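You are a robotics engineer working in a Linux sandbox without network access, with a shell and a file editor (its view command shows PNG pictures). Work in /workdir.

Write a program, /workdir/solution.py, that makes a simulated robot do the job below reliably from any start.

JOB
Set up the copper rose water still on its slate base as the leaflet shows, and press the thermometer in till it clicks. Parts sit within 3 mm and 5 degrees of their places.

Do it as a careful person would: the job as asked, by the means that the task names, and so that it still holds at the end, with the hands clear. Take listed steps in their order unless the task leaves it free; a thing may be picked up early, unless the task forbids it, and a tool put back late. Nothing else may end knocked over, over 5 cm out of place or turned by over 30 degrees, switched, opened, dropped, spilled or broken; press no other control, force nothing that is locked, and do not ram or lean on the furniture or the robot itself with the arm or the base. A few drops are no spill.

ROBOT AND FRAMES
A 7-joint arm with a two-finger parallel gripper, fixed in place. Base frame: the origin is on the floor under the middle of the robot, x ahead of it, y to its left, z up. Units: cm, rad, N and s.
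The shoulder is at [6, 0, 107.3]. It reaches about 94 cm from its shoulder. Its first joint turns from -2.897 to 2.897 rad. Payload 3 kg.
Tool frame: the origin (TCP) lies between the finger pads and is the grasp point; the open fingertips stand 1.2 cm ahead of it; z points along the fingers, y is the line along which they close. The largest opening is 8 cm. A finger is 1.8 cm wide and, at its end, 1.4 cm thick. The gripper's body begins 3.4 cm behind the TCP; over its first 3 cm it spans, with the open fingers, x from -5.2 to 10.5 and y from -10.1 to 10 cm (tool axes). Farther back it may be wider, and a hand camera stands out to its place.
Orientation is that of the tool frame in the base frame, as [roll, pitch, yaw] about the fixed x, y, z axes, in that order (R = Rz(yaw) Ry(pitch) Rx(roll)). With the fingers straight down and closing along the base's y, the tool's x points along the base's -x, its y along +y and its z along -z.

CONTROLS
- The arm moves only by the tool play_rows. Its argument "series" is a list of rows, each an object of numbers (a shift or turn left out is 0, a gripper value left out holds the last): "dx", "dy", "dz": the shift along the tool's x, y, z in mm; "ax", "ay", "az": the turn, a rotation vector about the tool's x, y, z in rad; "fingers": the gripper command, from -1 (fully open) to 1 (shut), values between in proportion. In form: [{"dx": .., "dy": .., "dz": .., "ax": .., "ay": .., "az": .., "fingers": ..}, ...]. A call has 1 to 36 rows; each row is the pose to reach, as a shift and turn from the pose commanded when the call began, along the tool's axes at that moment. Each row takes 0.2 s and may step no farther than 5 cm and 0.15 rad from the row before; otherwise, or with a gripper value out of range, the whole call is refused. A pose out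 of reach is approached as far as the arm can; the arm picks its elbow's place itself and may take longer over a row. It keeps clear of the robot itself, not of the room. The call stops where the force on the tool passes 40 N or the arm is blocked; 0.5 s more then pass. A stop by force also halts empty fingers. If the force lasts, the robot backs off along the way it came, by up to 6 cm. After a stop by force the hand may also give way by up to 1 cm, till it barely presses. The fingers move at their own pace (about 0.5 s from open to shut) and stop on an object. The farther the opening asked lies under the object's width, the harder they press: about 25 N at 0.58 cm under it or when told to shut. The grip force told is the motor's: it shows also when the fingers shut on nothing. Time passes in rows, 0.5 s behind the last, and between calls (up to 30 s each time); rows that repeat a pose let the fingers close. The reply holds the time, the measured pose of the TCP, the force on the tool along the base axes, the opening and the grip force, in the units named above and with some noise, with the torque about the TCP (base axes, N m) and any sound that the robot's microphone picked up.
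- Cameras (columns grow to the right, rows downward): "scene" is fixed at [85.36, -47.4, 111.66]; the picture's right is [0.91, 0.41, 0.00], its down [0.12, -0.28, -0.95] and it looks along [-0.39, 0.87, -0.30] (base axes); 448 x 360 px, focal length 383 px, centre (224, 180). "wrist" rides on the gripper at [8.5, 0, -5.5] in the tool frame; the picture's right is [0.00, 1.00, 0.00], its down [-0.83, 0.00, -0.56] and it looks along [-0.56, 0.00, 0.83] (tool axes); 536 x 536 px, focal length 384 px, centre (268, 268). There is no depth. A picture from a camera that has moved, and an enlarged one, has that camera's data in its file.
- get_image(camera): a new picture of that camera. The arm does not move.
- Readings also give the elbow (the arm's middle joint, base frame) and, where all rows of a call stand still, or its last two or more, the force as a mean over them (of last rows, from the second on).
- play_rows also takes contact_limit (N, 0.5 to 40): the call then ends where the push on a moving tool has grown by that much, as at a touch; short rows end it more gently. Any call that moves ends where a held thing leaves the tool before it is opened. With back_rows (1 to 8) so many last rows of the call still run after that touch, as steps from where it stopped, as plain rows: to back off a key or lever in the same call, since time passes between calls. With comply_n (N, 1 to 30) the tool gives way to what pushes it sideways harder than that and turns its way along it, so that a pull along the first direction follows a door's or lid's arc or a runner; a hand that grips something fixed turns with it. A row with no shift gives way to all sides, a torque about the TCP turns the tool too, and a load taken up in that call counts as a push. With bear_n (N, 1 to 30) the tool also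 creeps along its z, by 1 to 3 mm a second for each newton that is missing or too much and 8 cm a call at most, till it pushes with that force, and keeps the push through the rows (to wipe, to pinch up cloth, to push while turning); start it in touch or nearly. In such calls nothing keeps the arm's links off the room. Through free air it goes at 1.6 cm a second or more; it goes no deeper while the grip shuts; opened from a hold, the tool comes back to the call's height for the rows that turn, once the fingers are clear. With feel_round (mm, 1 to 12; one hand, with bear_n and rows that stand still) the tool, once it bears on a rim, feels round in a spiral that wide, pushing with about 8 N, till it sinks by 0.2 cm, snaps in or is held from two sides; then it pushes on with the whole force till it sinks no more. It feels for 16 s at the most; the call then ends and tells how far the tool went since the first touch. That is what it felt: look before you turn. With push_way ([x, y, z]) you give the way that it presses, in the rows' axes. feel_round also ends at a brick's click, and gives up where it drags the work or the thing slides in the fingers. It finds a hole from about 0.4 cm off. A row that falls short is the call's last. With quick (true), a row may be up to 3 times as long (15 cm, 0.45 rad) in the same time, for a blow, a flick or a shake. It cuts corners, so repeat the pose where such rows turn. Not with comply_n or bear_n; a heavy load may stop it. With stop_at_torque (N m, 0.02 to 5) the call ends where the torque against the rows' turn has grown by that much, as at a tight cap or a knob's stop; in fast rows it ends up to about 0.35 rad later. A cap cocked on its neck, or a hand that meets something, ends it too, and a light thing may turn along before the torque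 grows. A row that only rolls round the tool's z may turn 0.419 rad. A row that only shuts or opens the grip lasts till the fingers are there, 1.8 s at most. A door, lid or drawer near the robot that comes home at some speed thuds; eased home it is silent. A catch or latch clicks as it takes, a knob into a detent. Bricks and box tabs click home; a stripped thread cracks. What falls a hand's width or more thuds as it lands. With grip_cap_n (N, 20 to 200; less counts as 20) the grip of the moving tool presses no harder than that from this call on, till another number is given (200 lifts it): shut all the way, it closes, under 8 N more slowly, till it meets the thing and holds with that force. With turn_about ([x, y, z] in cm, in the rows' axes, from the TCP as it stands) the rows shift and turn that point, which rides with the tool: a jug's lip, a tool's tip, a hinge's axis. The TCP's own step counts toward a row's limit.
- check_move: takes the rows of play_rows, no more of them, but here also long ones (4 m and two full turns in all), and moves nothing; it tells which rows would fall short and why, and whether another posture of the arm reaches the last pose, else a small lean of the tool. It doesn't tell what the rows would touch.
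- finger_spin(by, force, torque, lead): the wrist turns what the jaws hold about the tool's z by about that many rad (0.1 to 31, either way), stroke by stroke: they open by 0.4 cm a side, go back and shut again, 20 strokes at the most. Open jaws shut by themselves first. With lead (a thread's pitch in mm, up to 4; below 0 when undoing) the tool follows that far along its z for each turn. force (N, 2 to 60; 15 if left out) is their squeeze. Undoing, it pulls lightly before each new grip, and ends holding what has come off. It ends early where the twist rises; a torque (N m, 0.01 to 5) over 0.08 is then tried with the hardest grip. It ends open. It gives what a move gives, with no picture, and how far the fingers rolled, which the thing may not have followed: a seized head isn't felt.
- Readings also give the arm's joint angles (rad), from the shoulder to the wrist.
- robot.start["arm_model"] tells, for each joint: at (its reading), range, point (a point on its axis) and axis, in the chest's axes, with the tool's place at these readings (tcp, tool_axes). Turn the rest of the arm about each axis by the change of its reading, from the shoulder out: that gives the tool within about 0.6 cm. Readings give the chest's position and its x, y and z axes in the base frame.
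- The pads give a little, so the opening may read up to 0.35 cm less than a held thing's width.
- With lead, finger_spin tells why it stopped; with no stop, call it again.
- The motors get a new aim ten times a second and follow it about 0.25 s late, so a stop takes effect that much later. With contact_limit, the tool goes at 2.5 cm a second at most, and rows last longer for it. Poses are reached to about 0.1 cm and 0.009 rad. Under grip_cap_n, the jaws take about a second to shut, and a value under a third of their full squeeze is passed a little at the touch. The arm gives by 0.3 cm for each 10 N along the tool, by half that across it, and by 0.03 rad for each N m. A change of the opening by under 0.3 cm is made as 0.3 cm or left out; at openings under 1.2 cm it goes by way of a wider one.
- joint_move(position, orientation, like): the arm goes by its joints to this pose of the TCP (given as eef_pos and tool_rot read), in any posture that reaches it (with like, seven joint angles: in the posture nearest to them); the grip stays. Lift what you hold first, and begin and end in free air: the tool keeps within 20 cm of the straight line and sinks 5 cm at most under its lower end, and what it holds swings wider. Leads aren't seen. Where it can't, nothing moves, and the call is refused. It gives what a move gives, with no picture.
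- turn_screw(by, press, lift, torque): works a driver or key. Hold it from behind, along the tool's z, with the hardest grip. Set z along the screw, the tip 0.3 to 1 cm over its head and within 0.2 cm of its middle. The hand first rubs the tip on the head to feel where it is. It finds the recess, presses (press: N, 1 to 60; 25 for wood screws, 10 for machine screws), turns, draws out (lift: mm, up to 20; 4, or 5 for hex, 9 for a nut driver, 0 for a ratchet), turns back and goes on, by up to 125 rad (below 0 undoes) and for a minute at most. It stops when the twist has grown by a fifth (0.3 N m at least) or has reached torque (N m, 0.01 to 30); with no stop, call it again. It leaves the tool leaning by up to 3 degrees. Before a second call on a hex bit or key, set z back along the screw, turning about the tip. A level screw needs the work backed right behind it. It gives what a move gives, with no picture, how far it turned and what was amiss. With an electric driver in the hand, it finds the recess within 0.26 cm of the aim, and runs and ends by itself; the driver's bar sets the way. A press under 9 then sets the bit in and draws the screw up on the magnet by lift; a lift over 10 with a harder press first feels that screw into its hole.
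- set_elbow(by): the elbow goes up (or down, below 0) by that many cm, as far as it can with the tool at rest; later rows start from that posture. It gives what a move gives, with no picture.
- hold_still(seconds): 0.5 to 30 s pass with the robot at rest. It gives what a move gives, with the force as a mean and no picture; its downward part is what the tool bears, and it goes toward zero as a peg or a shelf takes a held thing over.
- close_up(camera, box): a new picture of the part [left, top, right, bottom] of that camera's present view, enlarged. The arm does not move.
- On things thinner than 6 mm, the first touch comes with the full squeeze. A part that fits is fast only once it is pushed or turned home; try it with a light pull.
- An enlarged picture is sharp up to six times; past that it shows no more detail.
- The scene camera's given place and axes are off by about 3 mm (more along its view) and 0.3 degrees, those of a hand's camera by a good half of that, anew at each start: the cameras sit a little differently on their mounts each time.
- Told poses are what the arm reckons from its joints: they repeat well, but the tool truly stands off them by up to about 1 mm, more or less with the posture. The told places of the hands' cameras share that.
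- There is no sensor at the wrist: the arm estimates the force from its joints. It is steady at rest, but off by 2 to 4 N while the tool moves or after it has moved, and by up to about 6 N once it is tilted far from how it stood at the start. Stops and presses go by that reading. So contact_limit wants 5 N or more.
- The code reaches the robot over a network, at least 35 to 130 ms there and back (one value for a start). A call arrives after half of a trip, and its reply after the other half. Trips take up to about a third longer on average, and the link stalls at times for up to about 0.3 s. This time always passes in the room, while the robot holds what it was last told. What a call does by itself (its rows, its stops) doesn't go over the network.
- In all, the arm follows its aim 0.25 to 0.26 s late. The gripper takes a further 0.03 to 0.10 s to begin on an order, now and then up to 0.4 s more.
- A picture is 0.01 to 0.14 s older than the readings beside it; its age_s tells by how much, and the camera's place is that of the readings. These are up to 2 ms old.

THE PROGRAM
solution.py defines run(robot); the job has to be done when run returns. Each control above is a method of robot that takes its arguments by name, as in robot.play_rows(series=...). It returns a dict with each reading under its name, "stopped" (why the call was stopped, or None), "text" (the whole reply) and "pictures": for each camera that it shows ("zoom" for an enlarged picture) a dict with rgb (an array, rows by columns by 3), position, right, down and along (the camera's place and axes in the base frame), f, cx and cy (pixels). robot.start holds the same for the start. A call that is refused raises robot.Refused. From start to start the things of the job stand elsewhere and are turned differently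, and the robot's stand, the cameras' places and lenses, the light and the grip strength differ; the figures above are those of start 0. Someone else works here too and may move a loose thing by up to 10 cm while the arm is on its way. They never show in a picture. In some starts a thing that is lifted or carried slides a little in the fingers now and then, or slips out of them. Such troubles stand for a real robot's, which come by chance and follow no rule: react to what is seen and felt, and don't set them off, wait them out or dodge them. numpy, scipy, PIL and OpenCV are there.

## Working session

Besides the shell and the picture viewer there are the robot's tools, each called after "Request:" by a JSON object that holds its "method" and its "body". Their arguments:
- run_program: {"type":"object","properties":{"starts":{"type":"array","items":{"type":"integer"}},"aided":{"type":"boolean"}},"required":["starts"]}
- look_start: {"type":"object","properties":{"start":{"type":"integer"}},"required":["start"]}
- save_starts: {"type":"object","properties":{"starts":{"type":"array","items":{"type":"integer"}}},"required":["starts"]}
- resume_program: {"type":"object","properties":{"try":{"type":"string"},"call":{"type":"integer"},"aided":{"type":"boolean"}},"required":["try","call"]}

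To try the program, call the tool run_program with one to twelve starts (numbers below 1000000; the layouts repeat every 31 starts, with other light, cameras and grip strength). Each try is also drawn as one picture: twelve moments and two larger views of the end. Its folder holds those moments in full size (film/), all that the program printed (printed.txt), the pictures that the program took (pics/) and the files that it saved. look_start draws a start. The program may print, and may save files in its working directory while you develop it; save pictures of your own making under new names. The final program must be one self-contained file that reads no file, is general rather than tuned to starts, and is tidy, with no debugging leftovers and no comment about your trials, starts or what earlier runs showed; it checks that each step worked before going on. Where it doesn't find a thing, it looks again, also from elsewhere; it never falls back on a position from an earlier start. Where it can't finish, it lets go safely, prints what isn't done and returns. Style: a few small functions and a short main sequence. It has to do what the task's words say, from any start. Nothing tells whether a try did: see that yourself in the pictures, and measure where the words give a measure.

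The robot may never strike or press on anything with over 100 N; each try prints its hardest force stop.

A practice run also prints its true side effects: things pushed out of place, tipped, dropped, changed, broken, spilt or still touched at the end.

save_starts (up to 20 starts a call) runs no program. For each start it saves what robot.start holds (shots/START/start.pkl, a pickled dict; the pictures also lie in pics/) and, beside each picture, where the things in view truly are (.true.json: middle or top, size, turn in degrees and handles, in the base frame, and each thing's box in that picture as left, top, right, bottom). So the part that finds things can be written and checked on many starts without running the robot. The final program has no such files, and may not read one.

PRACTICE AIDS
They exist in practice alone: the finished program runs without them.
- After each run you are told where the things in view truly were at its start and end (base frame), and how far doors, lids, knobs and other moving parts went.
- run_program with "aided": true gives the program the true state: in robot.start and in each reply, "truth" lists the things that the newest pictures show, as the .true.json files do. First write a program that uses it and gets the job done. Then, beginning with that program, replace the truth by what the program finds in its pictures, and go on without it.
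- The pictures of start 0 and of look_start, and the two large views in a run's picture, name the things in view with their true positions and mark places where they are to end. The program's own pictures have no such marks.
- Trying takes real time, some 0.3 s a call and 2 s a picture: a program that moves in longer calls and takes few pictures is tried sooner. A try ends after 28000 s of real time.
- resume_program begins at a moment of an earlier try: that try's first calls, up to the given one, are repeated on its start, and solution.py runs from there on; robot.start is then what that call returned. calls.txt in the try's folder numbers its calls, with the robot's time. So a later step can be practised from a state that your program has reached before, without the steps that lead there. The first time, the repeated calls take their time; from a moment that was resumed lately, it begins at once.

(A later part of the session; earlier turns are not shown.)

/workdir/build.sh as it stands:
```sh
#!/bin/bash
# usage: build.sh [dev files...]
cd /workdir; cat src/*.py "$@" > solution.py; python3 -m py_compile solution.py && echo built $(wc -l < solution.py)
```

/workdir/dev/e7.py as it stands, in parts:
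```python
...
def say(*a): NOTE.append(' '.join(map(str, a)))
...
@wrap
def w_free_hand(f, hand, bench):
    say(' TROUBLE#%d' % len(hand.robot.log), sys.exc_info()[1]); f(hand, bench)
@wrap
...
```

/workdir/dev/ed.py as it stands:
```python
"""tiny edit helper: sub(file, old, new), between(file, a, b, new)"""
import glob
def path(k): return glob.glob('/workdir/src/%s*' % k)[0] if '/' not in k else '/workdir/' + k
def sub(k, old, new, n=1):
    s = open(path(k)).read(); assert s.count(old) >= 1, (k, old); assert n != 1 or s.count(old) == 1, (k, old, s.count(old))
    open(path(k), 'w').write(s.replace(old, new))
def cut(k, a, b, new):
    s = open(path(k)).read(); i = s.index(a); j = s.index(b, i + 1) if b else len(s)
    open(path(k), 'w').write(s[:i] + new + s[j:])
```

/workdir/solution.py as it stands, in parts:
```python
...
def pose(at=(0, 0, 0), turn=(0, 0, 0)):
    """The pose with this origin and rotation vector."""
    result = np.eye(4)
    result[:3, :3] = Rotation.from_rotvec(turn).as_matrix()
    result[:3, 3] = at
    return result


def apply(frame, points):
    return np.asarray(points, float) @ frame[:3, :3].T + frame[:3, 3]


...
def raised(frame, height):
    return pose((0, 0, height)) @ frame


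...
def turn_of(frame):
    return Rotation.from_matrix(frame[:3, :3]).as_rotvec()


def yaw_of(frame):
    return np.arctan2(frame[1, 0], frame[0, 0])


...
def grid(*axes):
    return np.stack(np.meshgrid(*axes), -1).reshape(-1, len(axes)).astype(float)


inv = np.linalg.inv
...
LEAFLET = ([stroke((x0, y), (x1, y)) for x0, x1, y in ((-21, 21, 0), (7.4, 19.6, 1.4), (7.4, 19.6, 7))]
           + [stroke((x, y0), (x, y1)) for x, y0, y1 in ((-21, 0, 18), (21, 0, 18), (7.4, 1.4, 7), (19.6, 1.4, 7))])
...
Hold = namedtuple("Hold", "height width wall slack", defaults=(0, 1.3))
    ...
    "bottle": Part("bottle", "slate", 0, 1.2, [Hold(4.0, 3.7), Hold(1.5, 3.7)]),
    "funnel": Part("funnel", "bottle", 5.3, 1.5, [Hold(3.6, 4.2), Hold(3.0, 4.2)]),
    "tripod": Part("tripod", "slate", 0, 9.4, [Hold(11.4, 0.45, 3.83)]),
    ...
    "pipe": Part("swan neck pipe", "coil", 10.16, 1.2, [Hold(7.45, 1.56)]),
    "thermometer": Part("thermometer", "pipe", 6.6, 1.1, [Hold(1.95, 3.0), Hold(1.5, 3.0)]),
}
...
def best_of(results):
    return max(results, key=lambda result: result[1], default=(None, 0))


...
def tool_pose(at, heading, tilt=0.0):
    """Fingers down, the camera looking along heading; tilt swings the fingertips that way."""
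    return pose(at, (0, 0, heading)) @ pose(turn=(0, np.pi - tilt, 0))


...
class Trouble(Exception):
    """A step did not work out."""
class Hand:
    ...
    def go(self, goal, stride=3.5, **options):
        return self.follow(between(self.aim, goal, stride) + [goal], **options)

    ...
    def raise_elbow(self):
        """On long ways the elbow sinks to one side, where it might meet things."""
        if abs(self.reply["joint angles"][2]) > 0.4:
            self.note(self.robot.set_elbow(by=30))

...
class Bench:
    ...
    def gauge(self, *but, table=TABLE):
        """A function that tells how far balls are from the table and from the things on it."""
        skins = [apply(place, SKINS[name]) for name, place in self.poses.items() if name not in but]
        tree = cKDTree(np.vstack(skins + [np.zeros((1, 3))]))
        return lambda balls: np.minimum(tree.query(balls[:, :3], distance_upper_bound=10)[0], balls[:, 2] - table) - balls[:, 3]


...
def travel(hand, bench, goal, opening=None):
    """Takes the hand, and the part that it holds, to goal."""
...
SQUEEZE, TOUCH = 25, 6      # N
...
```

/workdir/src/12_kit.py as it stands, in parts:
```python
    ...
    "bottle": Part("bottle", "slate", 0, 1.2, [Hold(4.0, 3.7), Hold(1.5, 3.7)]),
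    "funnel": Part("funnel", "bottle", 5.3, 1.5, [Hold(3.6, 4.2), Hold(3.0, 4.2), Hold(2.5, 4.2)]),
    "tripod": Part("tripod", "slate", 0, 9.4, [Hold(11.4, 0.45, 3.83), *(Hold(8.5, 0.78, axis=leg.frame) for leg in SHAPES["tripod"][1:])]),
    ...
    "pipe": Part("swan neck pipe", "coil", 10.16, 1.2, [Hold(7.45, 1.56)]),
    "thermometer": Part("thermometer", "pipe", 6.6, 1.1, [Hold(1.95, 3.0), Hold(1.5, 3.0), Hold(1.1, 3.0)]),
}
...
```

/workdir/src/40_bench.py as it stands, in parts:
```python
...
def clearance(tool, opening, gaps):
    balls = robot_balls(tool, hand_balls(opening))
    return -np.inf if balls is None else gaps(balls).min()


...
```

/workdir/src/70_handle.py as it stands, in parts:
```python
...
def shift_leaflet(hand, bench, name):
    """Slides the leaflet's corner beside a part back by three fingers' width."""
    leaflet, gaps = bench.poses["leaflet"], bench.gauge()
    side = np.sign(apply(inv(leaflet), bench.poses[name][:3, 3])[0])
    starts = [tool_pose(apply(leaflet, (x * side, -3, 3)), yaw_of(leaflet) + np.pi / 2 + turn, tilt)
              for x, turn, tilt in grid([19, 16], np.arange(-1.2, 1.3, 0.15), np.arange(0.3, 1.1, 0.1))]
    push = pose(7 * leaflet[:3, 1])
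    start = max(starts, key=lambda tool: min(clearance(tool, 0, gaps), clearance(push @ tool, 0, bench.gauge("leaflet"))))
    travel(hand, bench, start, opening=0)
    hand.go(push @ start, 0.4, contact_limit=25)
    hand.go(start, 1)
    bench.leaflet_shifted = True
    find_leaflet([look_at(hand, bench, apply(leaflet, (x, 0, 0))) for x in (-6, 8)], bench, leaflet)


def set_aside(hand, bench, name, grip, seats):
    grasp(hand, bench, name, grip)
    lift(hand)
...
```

```bash
cd /workdir && python3 - <<'E'
import sys; sys.path.insert(0,'dev')
from ed import *
sub('12', "[Hold(3.6, 4.2), Hold(3.0, 4.2), Hold(2.5, 4.2)]", "[Hold(3.6, 4.2), Hold(3.0, 4.2)]")
sub('12', "[Hold(1.95, 3.0), Hold(1.5, 3.0), Hold(1.1, 3.0)]", "[Hold(1.95, 3.0), Hold(1.5, 3.0)]")
sub('70', '''    starts = [tool_pose(apply(leaflet, (x * side, -3, 3)), yaw_of(leaflet) + np.pi / 2 + turn, tilt)
              for x, turn, tilt in grid([19, 16], np.arange(-1.2, 1.3, 0.15), np.arange(0.3, 1.1, 0.1))]
    push = pose(7 * leaflet[:3, 1])
    start = max(starts, key=lambda tool: min(clearance(tool, 0, gaps), clearance(push @ tool, 0, bench.gauge("leaflet"))))
    travel(hand, bench, start, opening=0)
    hand.go(push @ start, 0.4, contact_limit=25)
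    hand.go(start, 1)
    bench.leaflet_shifted = True
''', '''    starts = [tool_pose(apply(leaflet, (x * side, -3, 3)), yaw_of(leaflet) + np.pi / 2 + turn, tilt)
              for x, turn, tilt in grid([19, 16], np.arange(-0.9, 1, 0.15), np.arange(0.3, 1.1, 0.1))]
    push = pose(7 * leaflet[:3, 1])
    start, room = best_of((tool, min(clearance(tool, 0, gaps), clearance(push @ tool, 0, gaps_beyond))) for tool in starts)
    bench.leaflet_shifted = True
    if room < 0.3:
        raise Trouble("the leaflet is in the way")
    travel(hand, bench, raised(start, 8), opening=0)
    hand.raise_elbow()
    if hand.go(start, 0.5, contact_limit=TOUCH):
        hand.go(push @ start, 0.4, contact_limit=25)
    hand.go(start, 1)
''')
sub('70', '''    leaflet, gaps = bench.poses["leaflet"], bench.gauge()
''', '''    leaflet, gaps, gaps_beyond = bench.poses["leaflet"], bench.gauge(), bench.gauge("leaflet")
''')
sub('dev/e7.py', "@wrap\ndef w_free_hand", '''@wrap
def w_set_aside(f, hand, bench, name, grip, seats):
    say(' ASIDE', name); f(hand, bench, name, grip, seats)
@wrap
def w_shift_leaflet(f, hand, bench, name):
    a = bench.poses['leaflet']; f(hand, bench, name); d = inv(a) @ bench.poses['leaflet']; say(' LEAFLET#%d' % len(hand.robot.log), d[:3, 3], turn_of(d))
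@wrap
def w_free_hand''')
E
./build.sh dev/log.py dev/e7.py; python3 -m pyflakes solution.py 2>/dev/null | head
```

```text
built 1368
```

Request:
{"method": "run_program", "body": {"starts": [25,3,11,12,14,15,17,19], "aided": true}}

```text
start 25: the program ran to its end; ended at 931 s after 453 calls; force stops 0; side effects: none; picture: runs/023_start25/film.png
truly, at the start (base frame, cm): spirit burner middle [43.5, 17.0, 75.6], turned -158.0 degrees; wick holder middle [45.3, 8.5, 77.7], turned -90.0 degrees; stove ring middle [52.5, 29.3, 77.3], turned 140.0 degrees; copper boiler middle [70.5, 26.5, 77.8], turned -78.0 degrees; sieve plate middle [40.9, 2.0, 74.9], turned -75.0 degrees; copper column middle [67.8, 39.9, 77.1], turned 68.0 degrees; petal basket middle [88.7, 29.9, 76.8], turned 6.0 degrees; copper helmet middle [51.3, 45.7, 77.1], turned 46.0 degrees; rose water bottle middle [43.8, -33.7, 77.4], turned 9.0 degrees; steel funnel middle [54.1, -15.2, 76.0], turned -149.0 degrees; tripod middle [71.3, -20.7, 80.2], turned -85.0 degrees; cooler pot middle [76.2, -32.3, 77.9], turned -9.0 degrees; cooling coil middle [45.1, -8.8, 79.7], turned 169.0 degrees; cooler lid middle [55.7, -28.1, 75.1], turned 103.0 degrees; swan neck pipe middle [51.3, 4.0, 78.5], turned -90.0 degrees; dial thermometer middle [47.0, -21.1, 75.3], turned 87.0 degrees
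truly, at the end (base frame, cm): stove ring middle [61.8, 11.5, 79.1], turned 125.0 degrees; copper boiler middle [61.8, 11.5, 85.4], turned -92.0 degrees; copper column middle [61.8, 11.5, 91.3], turned 53.0 degrees; copper helmet middle [61.8, 11.5, 96.5], turned -2.0 degrees; rose water bottle middle [61.8, -4.0, 79.2], turned 82.0 degrees; steel funnel middle [61.8, -4.0, 83.1], turned -121.0 degrees; tripod middle [62.3, -4.0, 82.0], turned -90.0 degrees; cooler pot middle [61.9, -4.0, 91.1], turned 35.0 degrees; cooling coil middle [62.0, -3.9, 91.9], turned -176.0 degrees; cooler lid middle [62.0, -3.9, 95.5], turned 129.0 degrees; swan neck pipe middle [61.8, 3.8, 100.2], turned -90.0 degrees; dial thermometer middle [61.8, 3.8, 104.4], turned 163.0 degrees; slate base middle [61.8, 4.0, 75.5], turned -90.0 degrees
spirit burner: it slipped out of the fingers
spirit burner: it is not where it was
helmet: it slipped out of the fingers
helmet: it slipped out of the fingers
calls 453 time 1160

start 3: the program ran to its end; ended at 657 s after 351 calls; force stops 0; side effects: none; picture: runs/023_start3/film.png
truly, at the start (base frame, cm): spirit burner middle [29.2, 49.0, 75.6], turned -174.0 degrees; wick holder middle [36.6, 41.6, 77.7], turned -45.0 degrees; stove ring middle [30.2, 64.4, 77.3], turned -73.0 degrees; copper boiler middle [46.9, 77.2, 77.8], turned -52.0 degrees; sieve plate middle [38.5, 31.8, 74.9], turned -135.0 degrees; copper column middle [34.6, 84.5, 77.1], turned 57.0 degrees; petal basket middle [10.7, 66.1, 76.8], turned 76.0 degrees; copper helmet middle [16.2, 75.4, 77.1], turned -19.0 degrees; rose water bottle middle [65.9, 13.3, 77.4], turned -126.0 degrees; steel funnel middle [50.4, 19.8, 76.0], turned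 -160.0 degrees; tripod middle [76.0, 43.5, 80.2], turned -140.0 degrees; cooler pot middle [60.4, 24.4, 77.9], turned 96.0 degrees; cooling coil middle [45.2, 28.4, 79.7], turned -143.0 degrees; cooler lid middle [79.4, 20.6, 75.1], turned 46.0 degrees; swan neck pipe middle [44.0, 42.7, 78.5], turned -45.0 degrees; dial thermometer middle [72.5, 15.6, 75.3], turned 154.0 degrees
truly, at the end (base frame, cm): stove ring middle [46.1, 55.3, 79.1], turned -73.0 degrees; copper boiler middle [46.2, 55.4, 85.4], turned 158.0 degrees; copper column middle [46.2, 55.4, 91.3], turned -77.0 degrees; copper helmet middle [46.2, 55.3, 96.5], turned -47.0 degrees; rose water bottle middle [57.1, 44.5, 79.2], turned -112.0 degrees; steel funnel middle [57.1, 44.4, 83.1], turned -71.0 degrees; tripod middle [57.3, 44.0, 82.0], turned -165.0 degrees; cooler pot middle [57.2, 44.5, 91.1], turned 141.0 degrees; cooling coil middle [57.2, 44.5, 91.9], turned -130.0 degrees; cooler lid middle [57.3, 44.5, 95.5], turned 81.0 degrees; swan neck pipe middle [51.7, 49.9, 100.2], turned -44.0 degrees; dial thermometer middle [51.7, 49.9, 104.4], turned -176.0 degrees; slate base middle [51.5, 50.1, 75.5], turned -45.0 degrees
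stove ring: it is not where it was
calls 351 time 898

start 11: the program ran to its end; ended at 637 s after 321 calls; force stops 0; side effects: none; picture: runs/023_start11/film.png
truly, at the start (base frame, cm): spirit burner middle [37.7, 66.9, 75.6], turned 140.0 degrees; wick holder middle [26.0, 38.0, 77.7], turned -45.0 degrees; stove ring middle [27.9, 71.0, 77.3], turned -138.0 degrees; copper boiler middle [32.8, 82.7, 77.8], turned -129.0 degrees; sieve plate middle [17.7, 48.3, 74.9], turned 76.0 degrees; copper column middle [20.7, 79.3, 77.1], turned -19.0 degrees; petal basket middle [6.0, 59.3, 76.8], turned -160.0 degrees; copper helmet middle [17.1, 65.6, 77.1], turned -158.0 degrees; rose water bottle middle [60.6, 8.7, 77.4], turned 32.0 degrees; steel funnel middle [51.9, 55.6, 76.0], turned 37.0 degrees; tripod middle [73.9, 26.7, 80.2], turned -76.0 degrees; cooler pot middle [55.2, 26.3, 77.9], turned -53.0 degrees; cooling coil middle [39.6, 26.7, 79.7], turned -48.0 degrees; cooler lid middle [46.8, 18.2, 75.1], turned -31.0 degrees; swan neck pipe middle [33.4, 39.1, 78.5], turned -45.0 degrees; dial thermometer middle [58.1, 17.1, 75.3], turned 80.0 degrees
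truly, at the end (base frame, cm): stove ring middle [35.6, 51.8, 79.1], turned -138.0 degrees; copper boiler middle [35.6, 51.8, 85.4], turned 82.0 degrees; copper column middle [35.6, 51.8, 91.3], turned -122.0 degrees; copper helmet middle [35.6, 51.9, 96.5], turned -166.0 degrees; rose water bottle middle [46.6, 40.9, 79.2], turned 92.0 degrees; steel funnel middle [46.5, 40.9, 83.1], turned 112.0 degrees; tripod middle [46.8, 41.2, 82.0], turned -45.0 degrees; cooler pot middle [46.6, 40.9, 91.1], turned -99.0 degrees; cooling coil middle [46.6, 41.0, 91.9], turned -32.0 degrees; cooler lid middle [46.6, 41.0, 95.5], turned 34.0 degrees; swan neck pipe middle [41.1, 46.5, 100.2], turned -45.0 degrees; dial thermometer middle [41.1, 46.5, 104.4], turned 110.0 degrees; slate base middle [40.9, 46.5, 75.5], turned -45.0 degrees
calls 321 time 865

start 12: the program ran to its end; ended at 1001 s after 508 calls; force stops 0; side effects: none; picture: runs/023_start12/film.png
truly, at the start (base frame, cm): spirit burner middle [17.4, 38.2, 75.6], turned 90.0 degrees; wick holder middle [29.5, 27.4, 77.7], turned -45.0 degrees; stove ring middle [23.5, 47.8, 77.3], turned -44.0 degrees; copper boiler middle [33.4, 60.1, 77.8], turned -133.0 degrees; sieve plate middle [22.6, 30.3, 74.9], turned 22.0 degrees; copper column middle [18.5, 76.2, 77.1], turned -179.0 degrees; petal basket middle [6.7, 48.0, 76.8], turned 166.0 degrees; copper helmet middle [13.2, 56.8, 77.1], turned 72.0 degrees; rose water bottle middle [51.7, -1.1, 77.4], turned 106.0 degrees; steel funnel middle [37.8, 11.6, 76.0], turned 24.0 degrees; tripod middle [69.6, 22.6, 80.2], turned 138.0 degrees; cooler pot middle [58.0, 14.0, 77.9], turned -18.0 degrees; cooling coil middle [44.3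, 17.7, 79.7], turned 40.0 degrees; cooler lid middle [78.9, 13.0, 75.1], turned -123.0 degrees; swan neck pipe middle [37.0, 28.5, 78.5], turned -45.0 degrees; dial thermometer middle [60.0, -0.3, 75.3], turned 18.0 degrees
truly, at the end (base frame, cm): stove ring middle [39.2, 41.2, 79.1], turned -60.0 degrees; copper boiler middle [39.1, 41.2, 85.4], turned -149.0 degrees; copper column middle [39.2, 41.2, 91.3], turned 151.0 degrees; copper helmet middle [-3.5, 63.7, 76.6], turned 160.0 degrees; rose water bottle middle [51.7, -1.1, 77.4], turned 106.0 degrees; steel funnel middle [37.8, 11.6, 76.0], turned 24.0 degrees; tripod middle [69.6, 22.6, 80.2], turned 138.0 degrees; cooler pot middle [58.0, 14.0, 77.9], turned -18.0 degrees; cooling coil middle [44.3, 17.7, 79.7], turned 40.0 degrees; cooler lid middle [78.9, 13.0, 75.1], turned -123.0 degrees; swan neck pipe middle [37.0, 28.5, 78.5], turned -45.0 degrees; dial thermometer middle [60.0, -0.3, 75.3], turned 18.0 degrees
helmet: the fingers did not close on it
helmet: it slipped out of the fingers
helmet: it can't be set down as it is held
Stopped: the helmet could not be fitted. Not fitted: helmet, bottle, funnel, tripod, cooler pot, cooling coil, cooler lid, swan neck pipe, thermometer
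calls 508 time 950

start 14: the program ran to its end; ended at 717 s after 377 calls; force stops 0; side effects: none; picture: runs/023_start14/film.png
truly, at the start (base frame, cm): spirit burner middle [8.0, 60.3, 75.6], turned -48.0 degrees; wick holder middle [22.5, 48.6, 77.7], turned -45.0 degrees; stove ring middle [20.5, 69.5, 77.3], turned -42.0 degrees; copper boiler middle [28.5, 78.7, 77.8], turned -40.0 degrees; sieve plate middle [14.0, 56.0, 74.9], turned -155.0 degrees; copper column middle [10.0, 82.2, 77.1], turned -103.0 degrees; petal basket middle [7.2, 71.4, 76.8], turned -29.0 degrees; copper helmet middle [-2.2, 77.7, 77.1], turned -54.0 degrees; rose water bottle middle [41.0, 34.7, 77.4], turned 165.0 degrees; steel funnel middle [24.7, 38.2, 76.0], turned -67.0 degrees; tripod middle [69.4, 50.1, 80.2], turned 161.0 degrees; cooler pot middle [52.2, 36.4, 77.9], turned -43.0 degrees; cooling coil middle [44.6, 27.8, 79.7], turned -48.0 degrees; cooler lid middle [63.9, 28.0, 75.1], turned -64.0 degrees; swan neck pipe middle [29.9, 49.7, 78.5], turned -45.0 degrees; dial thermometer middle [48.2, 16.1, 75.3], turned 165.0 degrees
truly, at the end (base frame, cm): stove ring middle [32.1, 62.4, 79.1], turned -43.0 degrees; copper boiler middle [32.1, 62.4, 85.4], turned -159.0 degrees; copper column middle [32.1, 62.3, 91.3], turned 106.0 degrees; copper helmet middle [32.1, 62.3, 96.5], turned -76.0 degrees; rose water bottle middle [43.0, 51.5, 79.2], turned -136.0 degrees; steel funnel middle [43.1, 51.5, 83.1], turned -52.0 degrees; tripod middle [43.2, 51.1, 82.0], turned -165.0 degrees; cooler pot middle [43.1, 51.6, 91.1], turned 49.0 degrees; cooling coil middle [43.1, 51.6, 91.9], turned -35.0 degrees; cooler lid middle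 [43.1, 51.6, 95.5], turned -44.0 degrees; swan neck pipe middle [37.6, 56.9, 100.2], turned -44.0 degrees; dial thermometer middle [37.6, 56.9, 104.4], turned -149.0 degrees; slate base middle [37.3, 57.1, 75.5], turned -45.0 degrees
bottle: it is not where it was
calls 377 time 842

start 15: the program ran to its end; ended at 630 s after 328 calls; force stops 0; side effects: none; picture: runs/023_start15/film.png
truly, at the start (base frame, cm): spirit burner middle [38.1, 63.1, 75.6], turned 98.0 degrees; wick holder middle [40.2, 31.0, 77.7], turned -45.0 degrees; stove ring middle [19.0, 66.0, 77.3], turned 152.0 degrees; copper boiler middle [64.4, 51.9, 77.8], turned -62.0 degrees; sieve plate middle [53.7, 60.4, 74.9], turned -124.0 degrees; copper column middle [46.3, 75.0, 77.1], turned -171.0 degrees; petal basket middle [32.0, 46.2, 76.8], turned 69.0 degrees; copper helmet middle [28.3, 58.3, 77.1], turned -113.0 degrees; rose water bottle middle [66.4, 19.6, 77.4], turned 8.0 degrees; steel funnel middle [17.6, 46.0, 76.0], turned 99.0 degrees; tripod middle [73.0, 26.1, 80.2], turned -42.0 degrees; cooler pot middle [59.3, 7.9, 77.9], turned 117.0 degrees; cooling coil middle [71.4, 42.9, 79.7], turned 133.0 degrees; cooler lid middle [75.5, 9.0, 75.1], turned -80.0 degrees; swan neck pipe middle [47.6, 32.1, 78.5], turned -45.0 degrees; dial thermometer middle [87.2, 26.7, 75.3], turned 145.0 degrees
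truly, at the end (base frame, cm): stove ring middle [49.7, 44.8, 79.1], turned 122.0 degrees; copper boiler middle [49.7, 44.8, 85.4], turned -77.0 degrees; copper column middle [49.8, 44.8, 91.3], turned 40.0 degrees; copper helmet middle [49.8, 44.8, 96.5], turned -132.0 degrees; rose water bottle middle [60.7, 33.9, 79.2], turned 98.0 degrees; steel funnel middle [60.7, 33.8, 83.1], turned 100.0 degrees; tripod middle [61.0, 34.1, 82.0], turned -45.0 degrees; cooler pot middle [60.8, 33.9, 91.1], turned 178.0 degrees; cooler lid middle [60.9, 33.9, 95.5], turned -47.0 degrees; swan neck pipe middle [55.3, 39.3, 100.2], turned -45.0 degrees; dial thermometer middle [55.3, 39.3, 104.4], turned 159.0 degrees; slate base middle [55.0, 39.5, 75.5], turned -45.0 degrees
calls 328 time 857

start 17: the program ran to its end; ended at 717 s after 387 calls; force stops 0; side effects: none; picture: runs/023_start17/film.png
truly, at the start (base frame, cm): spirit burner middle [18.7, 72.0, 75.6], turned 98.0 degrees; wick holder middle [26.0, 38.0, 77.7], turned -45.0 degrees; stove ring middle [20.3, 59.6, 77.3], turned -45.0 degrees; copper boiler middle [33.4, 70.6, 77.8], turned 20.0 degrees; sieve plate middle [9.3, 52.6, 74.9], turned -56.0 degrees; copper column middle [26.5, 82.2, 77.1], turned 49.0 degrees; petal basket middle [4.8, 69.6, 76.8], turned -121.0 degrees; copper helmet middle [13.2, 81.8, 77.1], turned -1.0 degrees; rose water bottle middle [43.5, 28.2, 77.4], turned 60.0 degrees; steel funnel middle [20.3, 35.1, 76.0], turned -66.0 degrees; tripod middle [71.7, 31.8, 80.2], turned 153.0 degrees; cooler pot middle [59.2, 35.3, 77.9], turned -41.0 degrees; cooling coil middle [34.8, 23.5, 79.7], turned 150.0 degrees; cooler lid middle [61.8, 21.9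, 75.1], turned 128.0 degrees; swan neck pipe middle [33.4, 39.1, 78.5], turned -45.0 degrees; dial thermometer middle [45.5, 9.5, 75.3], turned 43.0 degrees
truly, at the end (base frame, cm): stove ring middle [35.5, 51.9, 79.1], turned -59.0 degrees; copper boiler middle [35.6, 51.9, 85.4], turned 23.0 degrees; copper column middle [35.6, 51.9, 91.3], turned 10.0 degrees; copper helmet middle [35.6, 51.9, 96.5], turned -136.0 degrees; rose water bottle middle [46.5, 40.9, 79.2], turned 170.0 degrees; steel funnel middle [46.5, 40.9, 83.1], turned -67.0 degrees; tripod middle [46.7, 40.5, 82.0], turned -165.0 degrees; cooler pot middle [46.6, 41.0, 91.1], turned -87.0 degrees; cooling coil middle [46.6, 41.0, 91.9], turned 166.0 degrees; cooler lid middle [46.6, 41.0, 95.5], turned 158.0 degrees; swan neck pipe middle [41.1, 46.4, 100.2], turned -45.0 degrees; dial thermometer middle [41.1, 46.4, 104.4], turned 88.0 degrees; slate base middle [40.9, 46.5, 75.5], turned -45.0 degrees
column: it slipped out of the fingers
cooler lid: it slipped out of the fingers
calls 387 time 801

start 19: the program ran to its end; ended at 673 s after 354 calls; force stops 0; side effects: none; picture: runs/023_start19/film.png
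truly, at the start (base frame, cm): spirit burner middle [7.3, 53.6, 75.6], turned -42.0 degrees; wick holder middle [29.5, 34.5, 77.7], turned -45.0 degrees; stove ring middle [22.4, 55.2, 77.3], turned 158.0 degrees; copper boiler middle [38.4, 69.8, 77.8], turned 147.0 degrees; sieve plate middle [21.6, 39.8, 74.9], turned -105.0 degrees; copper column middle [31.7, 61.0, 77.1], turned 56.0 degrees; petal basket middle [24.6, 71.8, 76.8], turned -40.0 degrees; copper helmet middle [29.1, 81.3, 77.1], turned -65.0 degrees; rose water bottle middle [60.5, 18.1, 77.4], turned 49.0 degrees; steel funnel middle [59.4, 28.9, 76.0], turned -139.0 degrees; tripod middle [67.1, 39.7, 80.2], turned -150.0 degrees; cooler pot middle [47.5, 18.1, 77.9], turned -86.0 degrees; cooling coil middle [56.4, 3.6, 79.7], turned -130.0 degrees; cooler lid middle [69.8, 25.9, 75.1], turned -47.0 degrees; swan neck pipe middle [37.0, 35.6, 78.5], turned -45.0 degrees; dial thermometer middle [36.1, 22.4, 75.3], turned -33.0 degrees
truly, at the end (base frame, cm): stove ring middle [39.1, 48.3, 79.1], turned 143.0 degrees; copper boiler middle [39.1, 48.4, 85.4], turned 146.0 degrees; copper column middle [39.1, 48.4, 91.3], turned 41.0 degrees; copper helmet middle [39.1, 48.4, 96.5], turned 141.0 degrees; rose water bottle middle [50.1, 37.4, 79.2], turned 5.0 degrees; steel funnel middle [50.1, 37.3, 83.1], turned -134.0 degrees; tripod middle [50.2, 37.0, 82.0], turned -165.0 degrees; cooler pot middle [50.1, 37.5, 91.1], turned -41.0 degrees; cooling coil middle [50.1, 37.5, 91.9], turned -84.0 degrees; cooler lid middle [50.1, 37.5, 95.5], turned -46.0 degrees; swan neck pipe middle [44.6, 43.0, 100.2], turned -45.0 degrees; dial thermometer middle [44.6, 43.0, 104.4], turned -16.0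 degrees; slate base middle [44.4, 43.0, 75.5], turned -45.0 degrees
tripod: it is not where it was
calls 354 time 809
```

```bash
cd /workdir && cp -r src /tmp/src_023; grep -A75 "^helmet" runs/023_start12/note.txt | head -90 | cut -c1-130; echo; grep -B3 -A8 LEAFLET runs/023_start25/note.txt | cut -c1-130; grep -A14 "^burner" runs/023_start25/note.txt | head -40| cut -c1-130
```

```text
helmet #165 t307/405
 plan lean 0->0 tilt 0 hold 5.7 pick 0.0 seat 0.0 0s
 see#170 0.72 d[-0.04  0.03  0.01] e[-0.1  -0.03 -0.01] t0/0.2
 TROUBLE#173 None
 HUNT#188 helmet [13.1 56.8 74. ] 0.10 e[-0.2  -3.65 -1.06] t0/131.0 2s
 HUNT#195 helmet [ 8.8 58.6 74. ] 0.21 e[-0.22 -0.86  0.32] t0/55.8 3s
 HUNT#202 helmet [10.3 62.3 74. ] 0.67 e[-0.08 -0.02 -0.08] t0/0.2 2s
helmet #204 t384/456
 plan lean 0->0 tilt 0 hold 5.7 pick 0.0 seat 0.0 0s
 see#208 0.73 d[-0.01 -0.09  0.07] e[-0.1  -0.09 -0.02] t0/0.2
 grip#214 w1.65 d[-0.16  0.04  0.31][-0.    0.   -0.02] e[-0.1  -0.07  0.  ] t0/0.4
 TROUBLE#215 None
 HUNT#228 helmet [20.8 57.9 74. ] -0.00 e[19.22  5.34  0.49] t128/0.5 2s
 HUNT#237 helmet [ 6.5 49.9 74. ] 0.59 e[-0.01 -0.01 -0.07] t128/126.8 3s
helmet #239 t448/502
 plan lean 127->0 none 1s
 plan lean 127->0 none 4s
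 plan lean 127->20 none 7s
 plan lean 127->90 tilt 80 hold 0.0 pick 1.0 seat 0.1 1s
 ASIDE helmet
 see#244 0.62 d[-0.04 -0.01  0.08] e[-0.07 -0.02  0.  ] t128/126.9
 grip#250 w4.93 d[-0.29  0.1  -0.23][-0.01 -0.    0.01] e[-0.14  0.03 -0.07] t127/126.9
 grip#252 w4.93 d[-0.01 -0.02  0.  ][ 0.01 -0.   -0.  ] e[-0.05  0.   -0.05] t91/89.9
 lower#254 h0.15 touch
 HUNT#268 helmet [ 0.7 62.5 74. ] 0.57 e[-0.05 -0.03 -0.13] t128/126.5 2s
helmet #268 t508/557
 plan lean 127->0 none 1s
 plan lean 127->0 none 3s
 plan lean 127->20 none 2s
 plan lean 127->90 tilt 80 hold 0.0 pick 1.0 seat 0.2 0s
 ASIDE helmet
 see#272 0.58 d[-0.04 -0.04  0.12] e[-0.1  -0.09 -0.02] t128/126.8
 grip#278 w4.90 d[-0.34  0.08 -0.17][-0.03 -0.02 -0.02] e[-0.05 -0.03 -0.09] t127/125.9
 grip#280 w4.90 d[ 0.   -0.01 -0.  ][0.01 0.01 0.01] e[-0.06 -0.07 -0.04] t91/90.3
 lower#282 h-0.02 
 HUNT#295 helmet [ 0.6 62.5 74. ] 0.55 e[-0.08 -0.06 -0.08] t128/127.0 3s
helmet #295 t562/598
 plan lean 127->0 none 2s
 plan lean 127->0 none 3s
 plan lean 127->20 none 3s
 plan lean 127->90 tilt 80 hold 0.0 pick 1.0 seat 0.2 0s
 ASIDE helmet
 see#299 0.60 d[-0.01 -0.01  0.03] e[-0.12 -0.1  -0.08] t128/127.6
 grip#305 w4.87 d[-0.35  0.1  -0.4 ][-0.03 -0.02 -0.02] e[-0.14 -0.06 -0.  ] t127/126.7
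 TROUBLE#305 None
 lower#310 h0.03 
 HUNT#322 helmet [-2.2 64.7 74. ] 0.58 e[-0.02  0.01 -0.13] t128/127.6 4s
helmet #324 t626/651
 plan lean 128->0 none 1s
 plan lean 128->0 none 2s
 plan lean 128->20 none 2s
 plan lean 128->90 tilt 80 hold 0.0 pick 1.1 seat 0.2 0s
 ASIDE helmet
 see#328 0.59 d[-0.07 -0.06  0.06] e[-0.08 -0.04 -0.07] t128/127.5
 grip#334 w4.87 d[-0.32  0.1  -0.28][-0.01 -0.02 -0.01] e[-0.06 -0.12 -0.04] t127/126.7
 grip#336 w4.87 d[-0.   -0.01 -0.  ][0. 0. 0.] e[-0.1  -0.1  -0.03] t91/90.2
 lower#338 h0.09 
 HUNT#351 helmet [ 0.7 62.5 74. ] -0.00 e[ 5.53 -2.36  0.51] t128/179.0 1s
 HUNT#358 helmet [-6.3 65.4 74. ] 0.57 e[ 0.01 -0.09 -0.07] t128/126.5 3s
helmet #358 t693/703
 plan lean 127->0 none 1s
 plan lean 127->0 none 2s
 plan lean 127->20 none 2s
 plan lean 127->90 tilt 80 hold 0.0 pick 1.2 seat 0.1 1s
 ASIDE helmet
 see#362 0.61 d[0.   0.12 0.08] e[ 0.01  0.03 -0.  ] t128/126.8
 grip#368 w4.87 d[-0.43  0.04 -0.31][ 0.01 -0.01  0.02] e[ 0.    0.02 -0.  ] t127/126.5
 grip#370 w4.87 d[-0.02  0.08  0.  ][-0.01  0.    0.  ] e[-0.11  0.   -0.11] t90/90.1
 lower#372 h0.06 
 HUNT#384 helmet [ 0.6 62.5 74. ] 0.59 e[-0.09 -0.1  -0.1 ] t128/127.4 2s
helmet #384 t748/750
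 plan lean 127->0 none 1s
 plan lean 127->0 none 2s
 plan lean 127->20 none 2s
 plan lean 127->90 tilt 80 hold 0.0 pick 1.0 seat 0.1 0s
 ASIDE helmet
 see#388 0.60 d[-0.05 -0.07  0.09] e[-0.11 -0.14 -0.02] t128/127.5
 grip#394 w4.90 d[-0.32  0.08 -0.22][-0.03 -0.03 -0.01] e[-0.14 -0.04 -0.09] t127/126.0
 grip#396 w4.90 d[0.05 0.03 0.06][0.   0.01 0.  ] e[-0.14 -0.11 -0.11] t91/90.4
 lower#398 h0.03 
 HUNT#410 helmet [ 0.6 62.5 74. ] 0.60 e[-0.07 -0.07 -0.1 ] t128/127.3 2s
helmet #410 t801/796
 plan lean 127->0 none 1s
 plan lean 127->0 none 2s
 plan lean 127->20 none 2s
 plan lean 127->90 tilt 80 hold 0.0 pick 1.0 seat 0.1 0s
 ASIDE helmet
 see#414 0.60 d[-0.08 -0.07  0.1 ] e[-0.11 -0.12 -0.01] t128/127.5
 grip#420 w4.90 d[-0.29  0.11 -0.1 ][-0.01 -0.03  0.  ] e[-0.13 -0.06 -0.02] t127/126.2
 grip#422 w4.90 d[ 0.03 -0.01  0.  ][ 0.01  0.   -0.  ] e[-0.06 -0.02 -0.07] t91/90.3

 plan lean 0->0 none 1s
 plan lean 0->20 none 1s
 plan lean 0->0 tilt 30 hold 5.1 pick inf seat 0.4 0s
 LEAFLET#203 [-0.31  2.71  0.11] [-0.01 -0.01 -0.09]
basket #203 t407/475
 plan lean 0->0 tilt 40 hold 5.1 pick 1.9 seat 1.7 2s
 see#207 0.60 d[0.04 0.   0.02] e[ 0.01 -0.    0.01] t0/0.1
 grip#213 w1.00 d[ 0.04 -0.01  0.01][-0.01  0.   -0.01] e[ 0.02  0.05 -0.02] t0/0.2
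 grip#215 w1.00 d[-0.04 -0.01  0.  ][-0.01  0.   -0.01] e[ 0.04 -0.03 -0.08] t1/0.4
 lower#218 h-0.00 
 see#221 0.69 d[-0.15 -0.08 -0.02] e[-0.09 -0.06 -0.02] t0/0.4
helmet #221 t443/504
burner #34 t65/215
 plan lean 0->0 tilt 0 hold 1.8 pick 0.3 seat 0.2 1s
 see#38 0.65 d[ 0.11 -0.    0.  ] e[ 0.    0.04 -0.02] t0/0.2
 TROUBLE#43 None
 HUNT#58 burner [43.5 17.1 74. ] 0.53 e[-0.03 -0.01 -0.08] t0/0.4 1s
burner #58 t138/253
 plan lean 0->0 tilt 0 hold 1.8 pick 0.4 seat 0.2 1s
 see#62 -0.03 d[ 0.03 -0.31 -0.01] e[-2.4  -5.61 -0.09] t0/0.6
 TROUBLE#62 None
 HUNT#75 burner [45.7 15.6 74. ] 0.26 e[ 0.09 -1.54  0.29] t0/156.5 16s
 HUNT#84 burner [48.5 22.  74. ] 0.56 e[-0.06  0.01 -0.05] t0/0.8 1s
burner #84 t203/306
 plan lean 1->0 tilt 10 hold 1.8 pick 1.8 seat 0.2 1s
 see#89 0.74 d[-0.01  0.04  0.04] e[-0.05  0.03 -0.01] t0/0.0
 grip#95 w4.60 d[ 0.03 -0.03 -0.01][0. 0. 0.] e[0.   0.09 0.02] t0/0.2
 grip#97 w4.56 d[-0.03  0.02  0.03][ 0.    0.   -0.02] e[-0.02 -0.05  0.  ] t0/0.4
 lower#99 h0.02 touch
 see#102 0.66 d[ 0.01  0.02 -0.  ] e[-0.02 -0.02 -0.02] t0/0.1
wick #102 t235/332
 plan lean 0->0 tilt 0 hold 1.7 pick 1.9 seat 0.0 1s
 see#106 0.54 d[ 0.02  0.   -0.  ] e[-0.03 -0.01 -0.11] t0/0.9
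 grip#112 w2.00 d[-0.03 -0.   -0.02][-0.01 -0.01 -0.  ] e[ 0.    0.01 -0.07] t0/0.4
 grip#114 w2.00 d[-0.03  0.02  0.03][-0.01 -0.   -0.01] e[ 0.01  0.02 -0.1 ] t0/0.6
 lower#116 h-0.02 
 see#119 0.54 d[-0.1  -0.08  0.03] e[-0.02 -0.02 -0.07] t0/0.6
ring #119 t261/352
```

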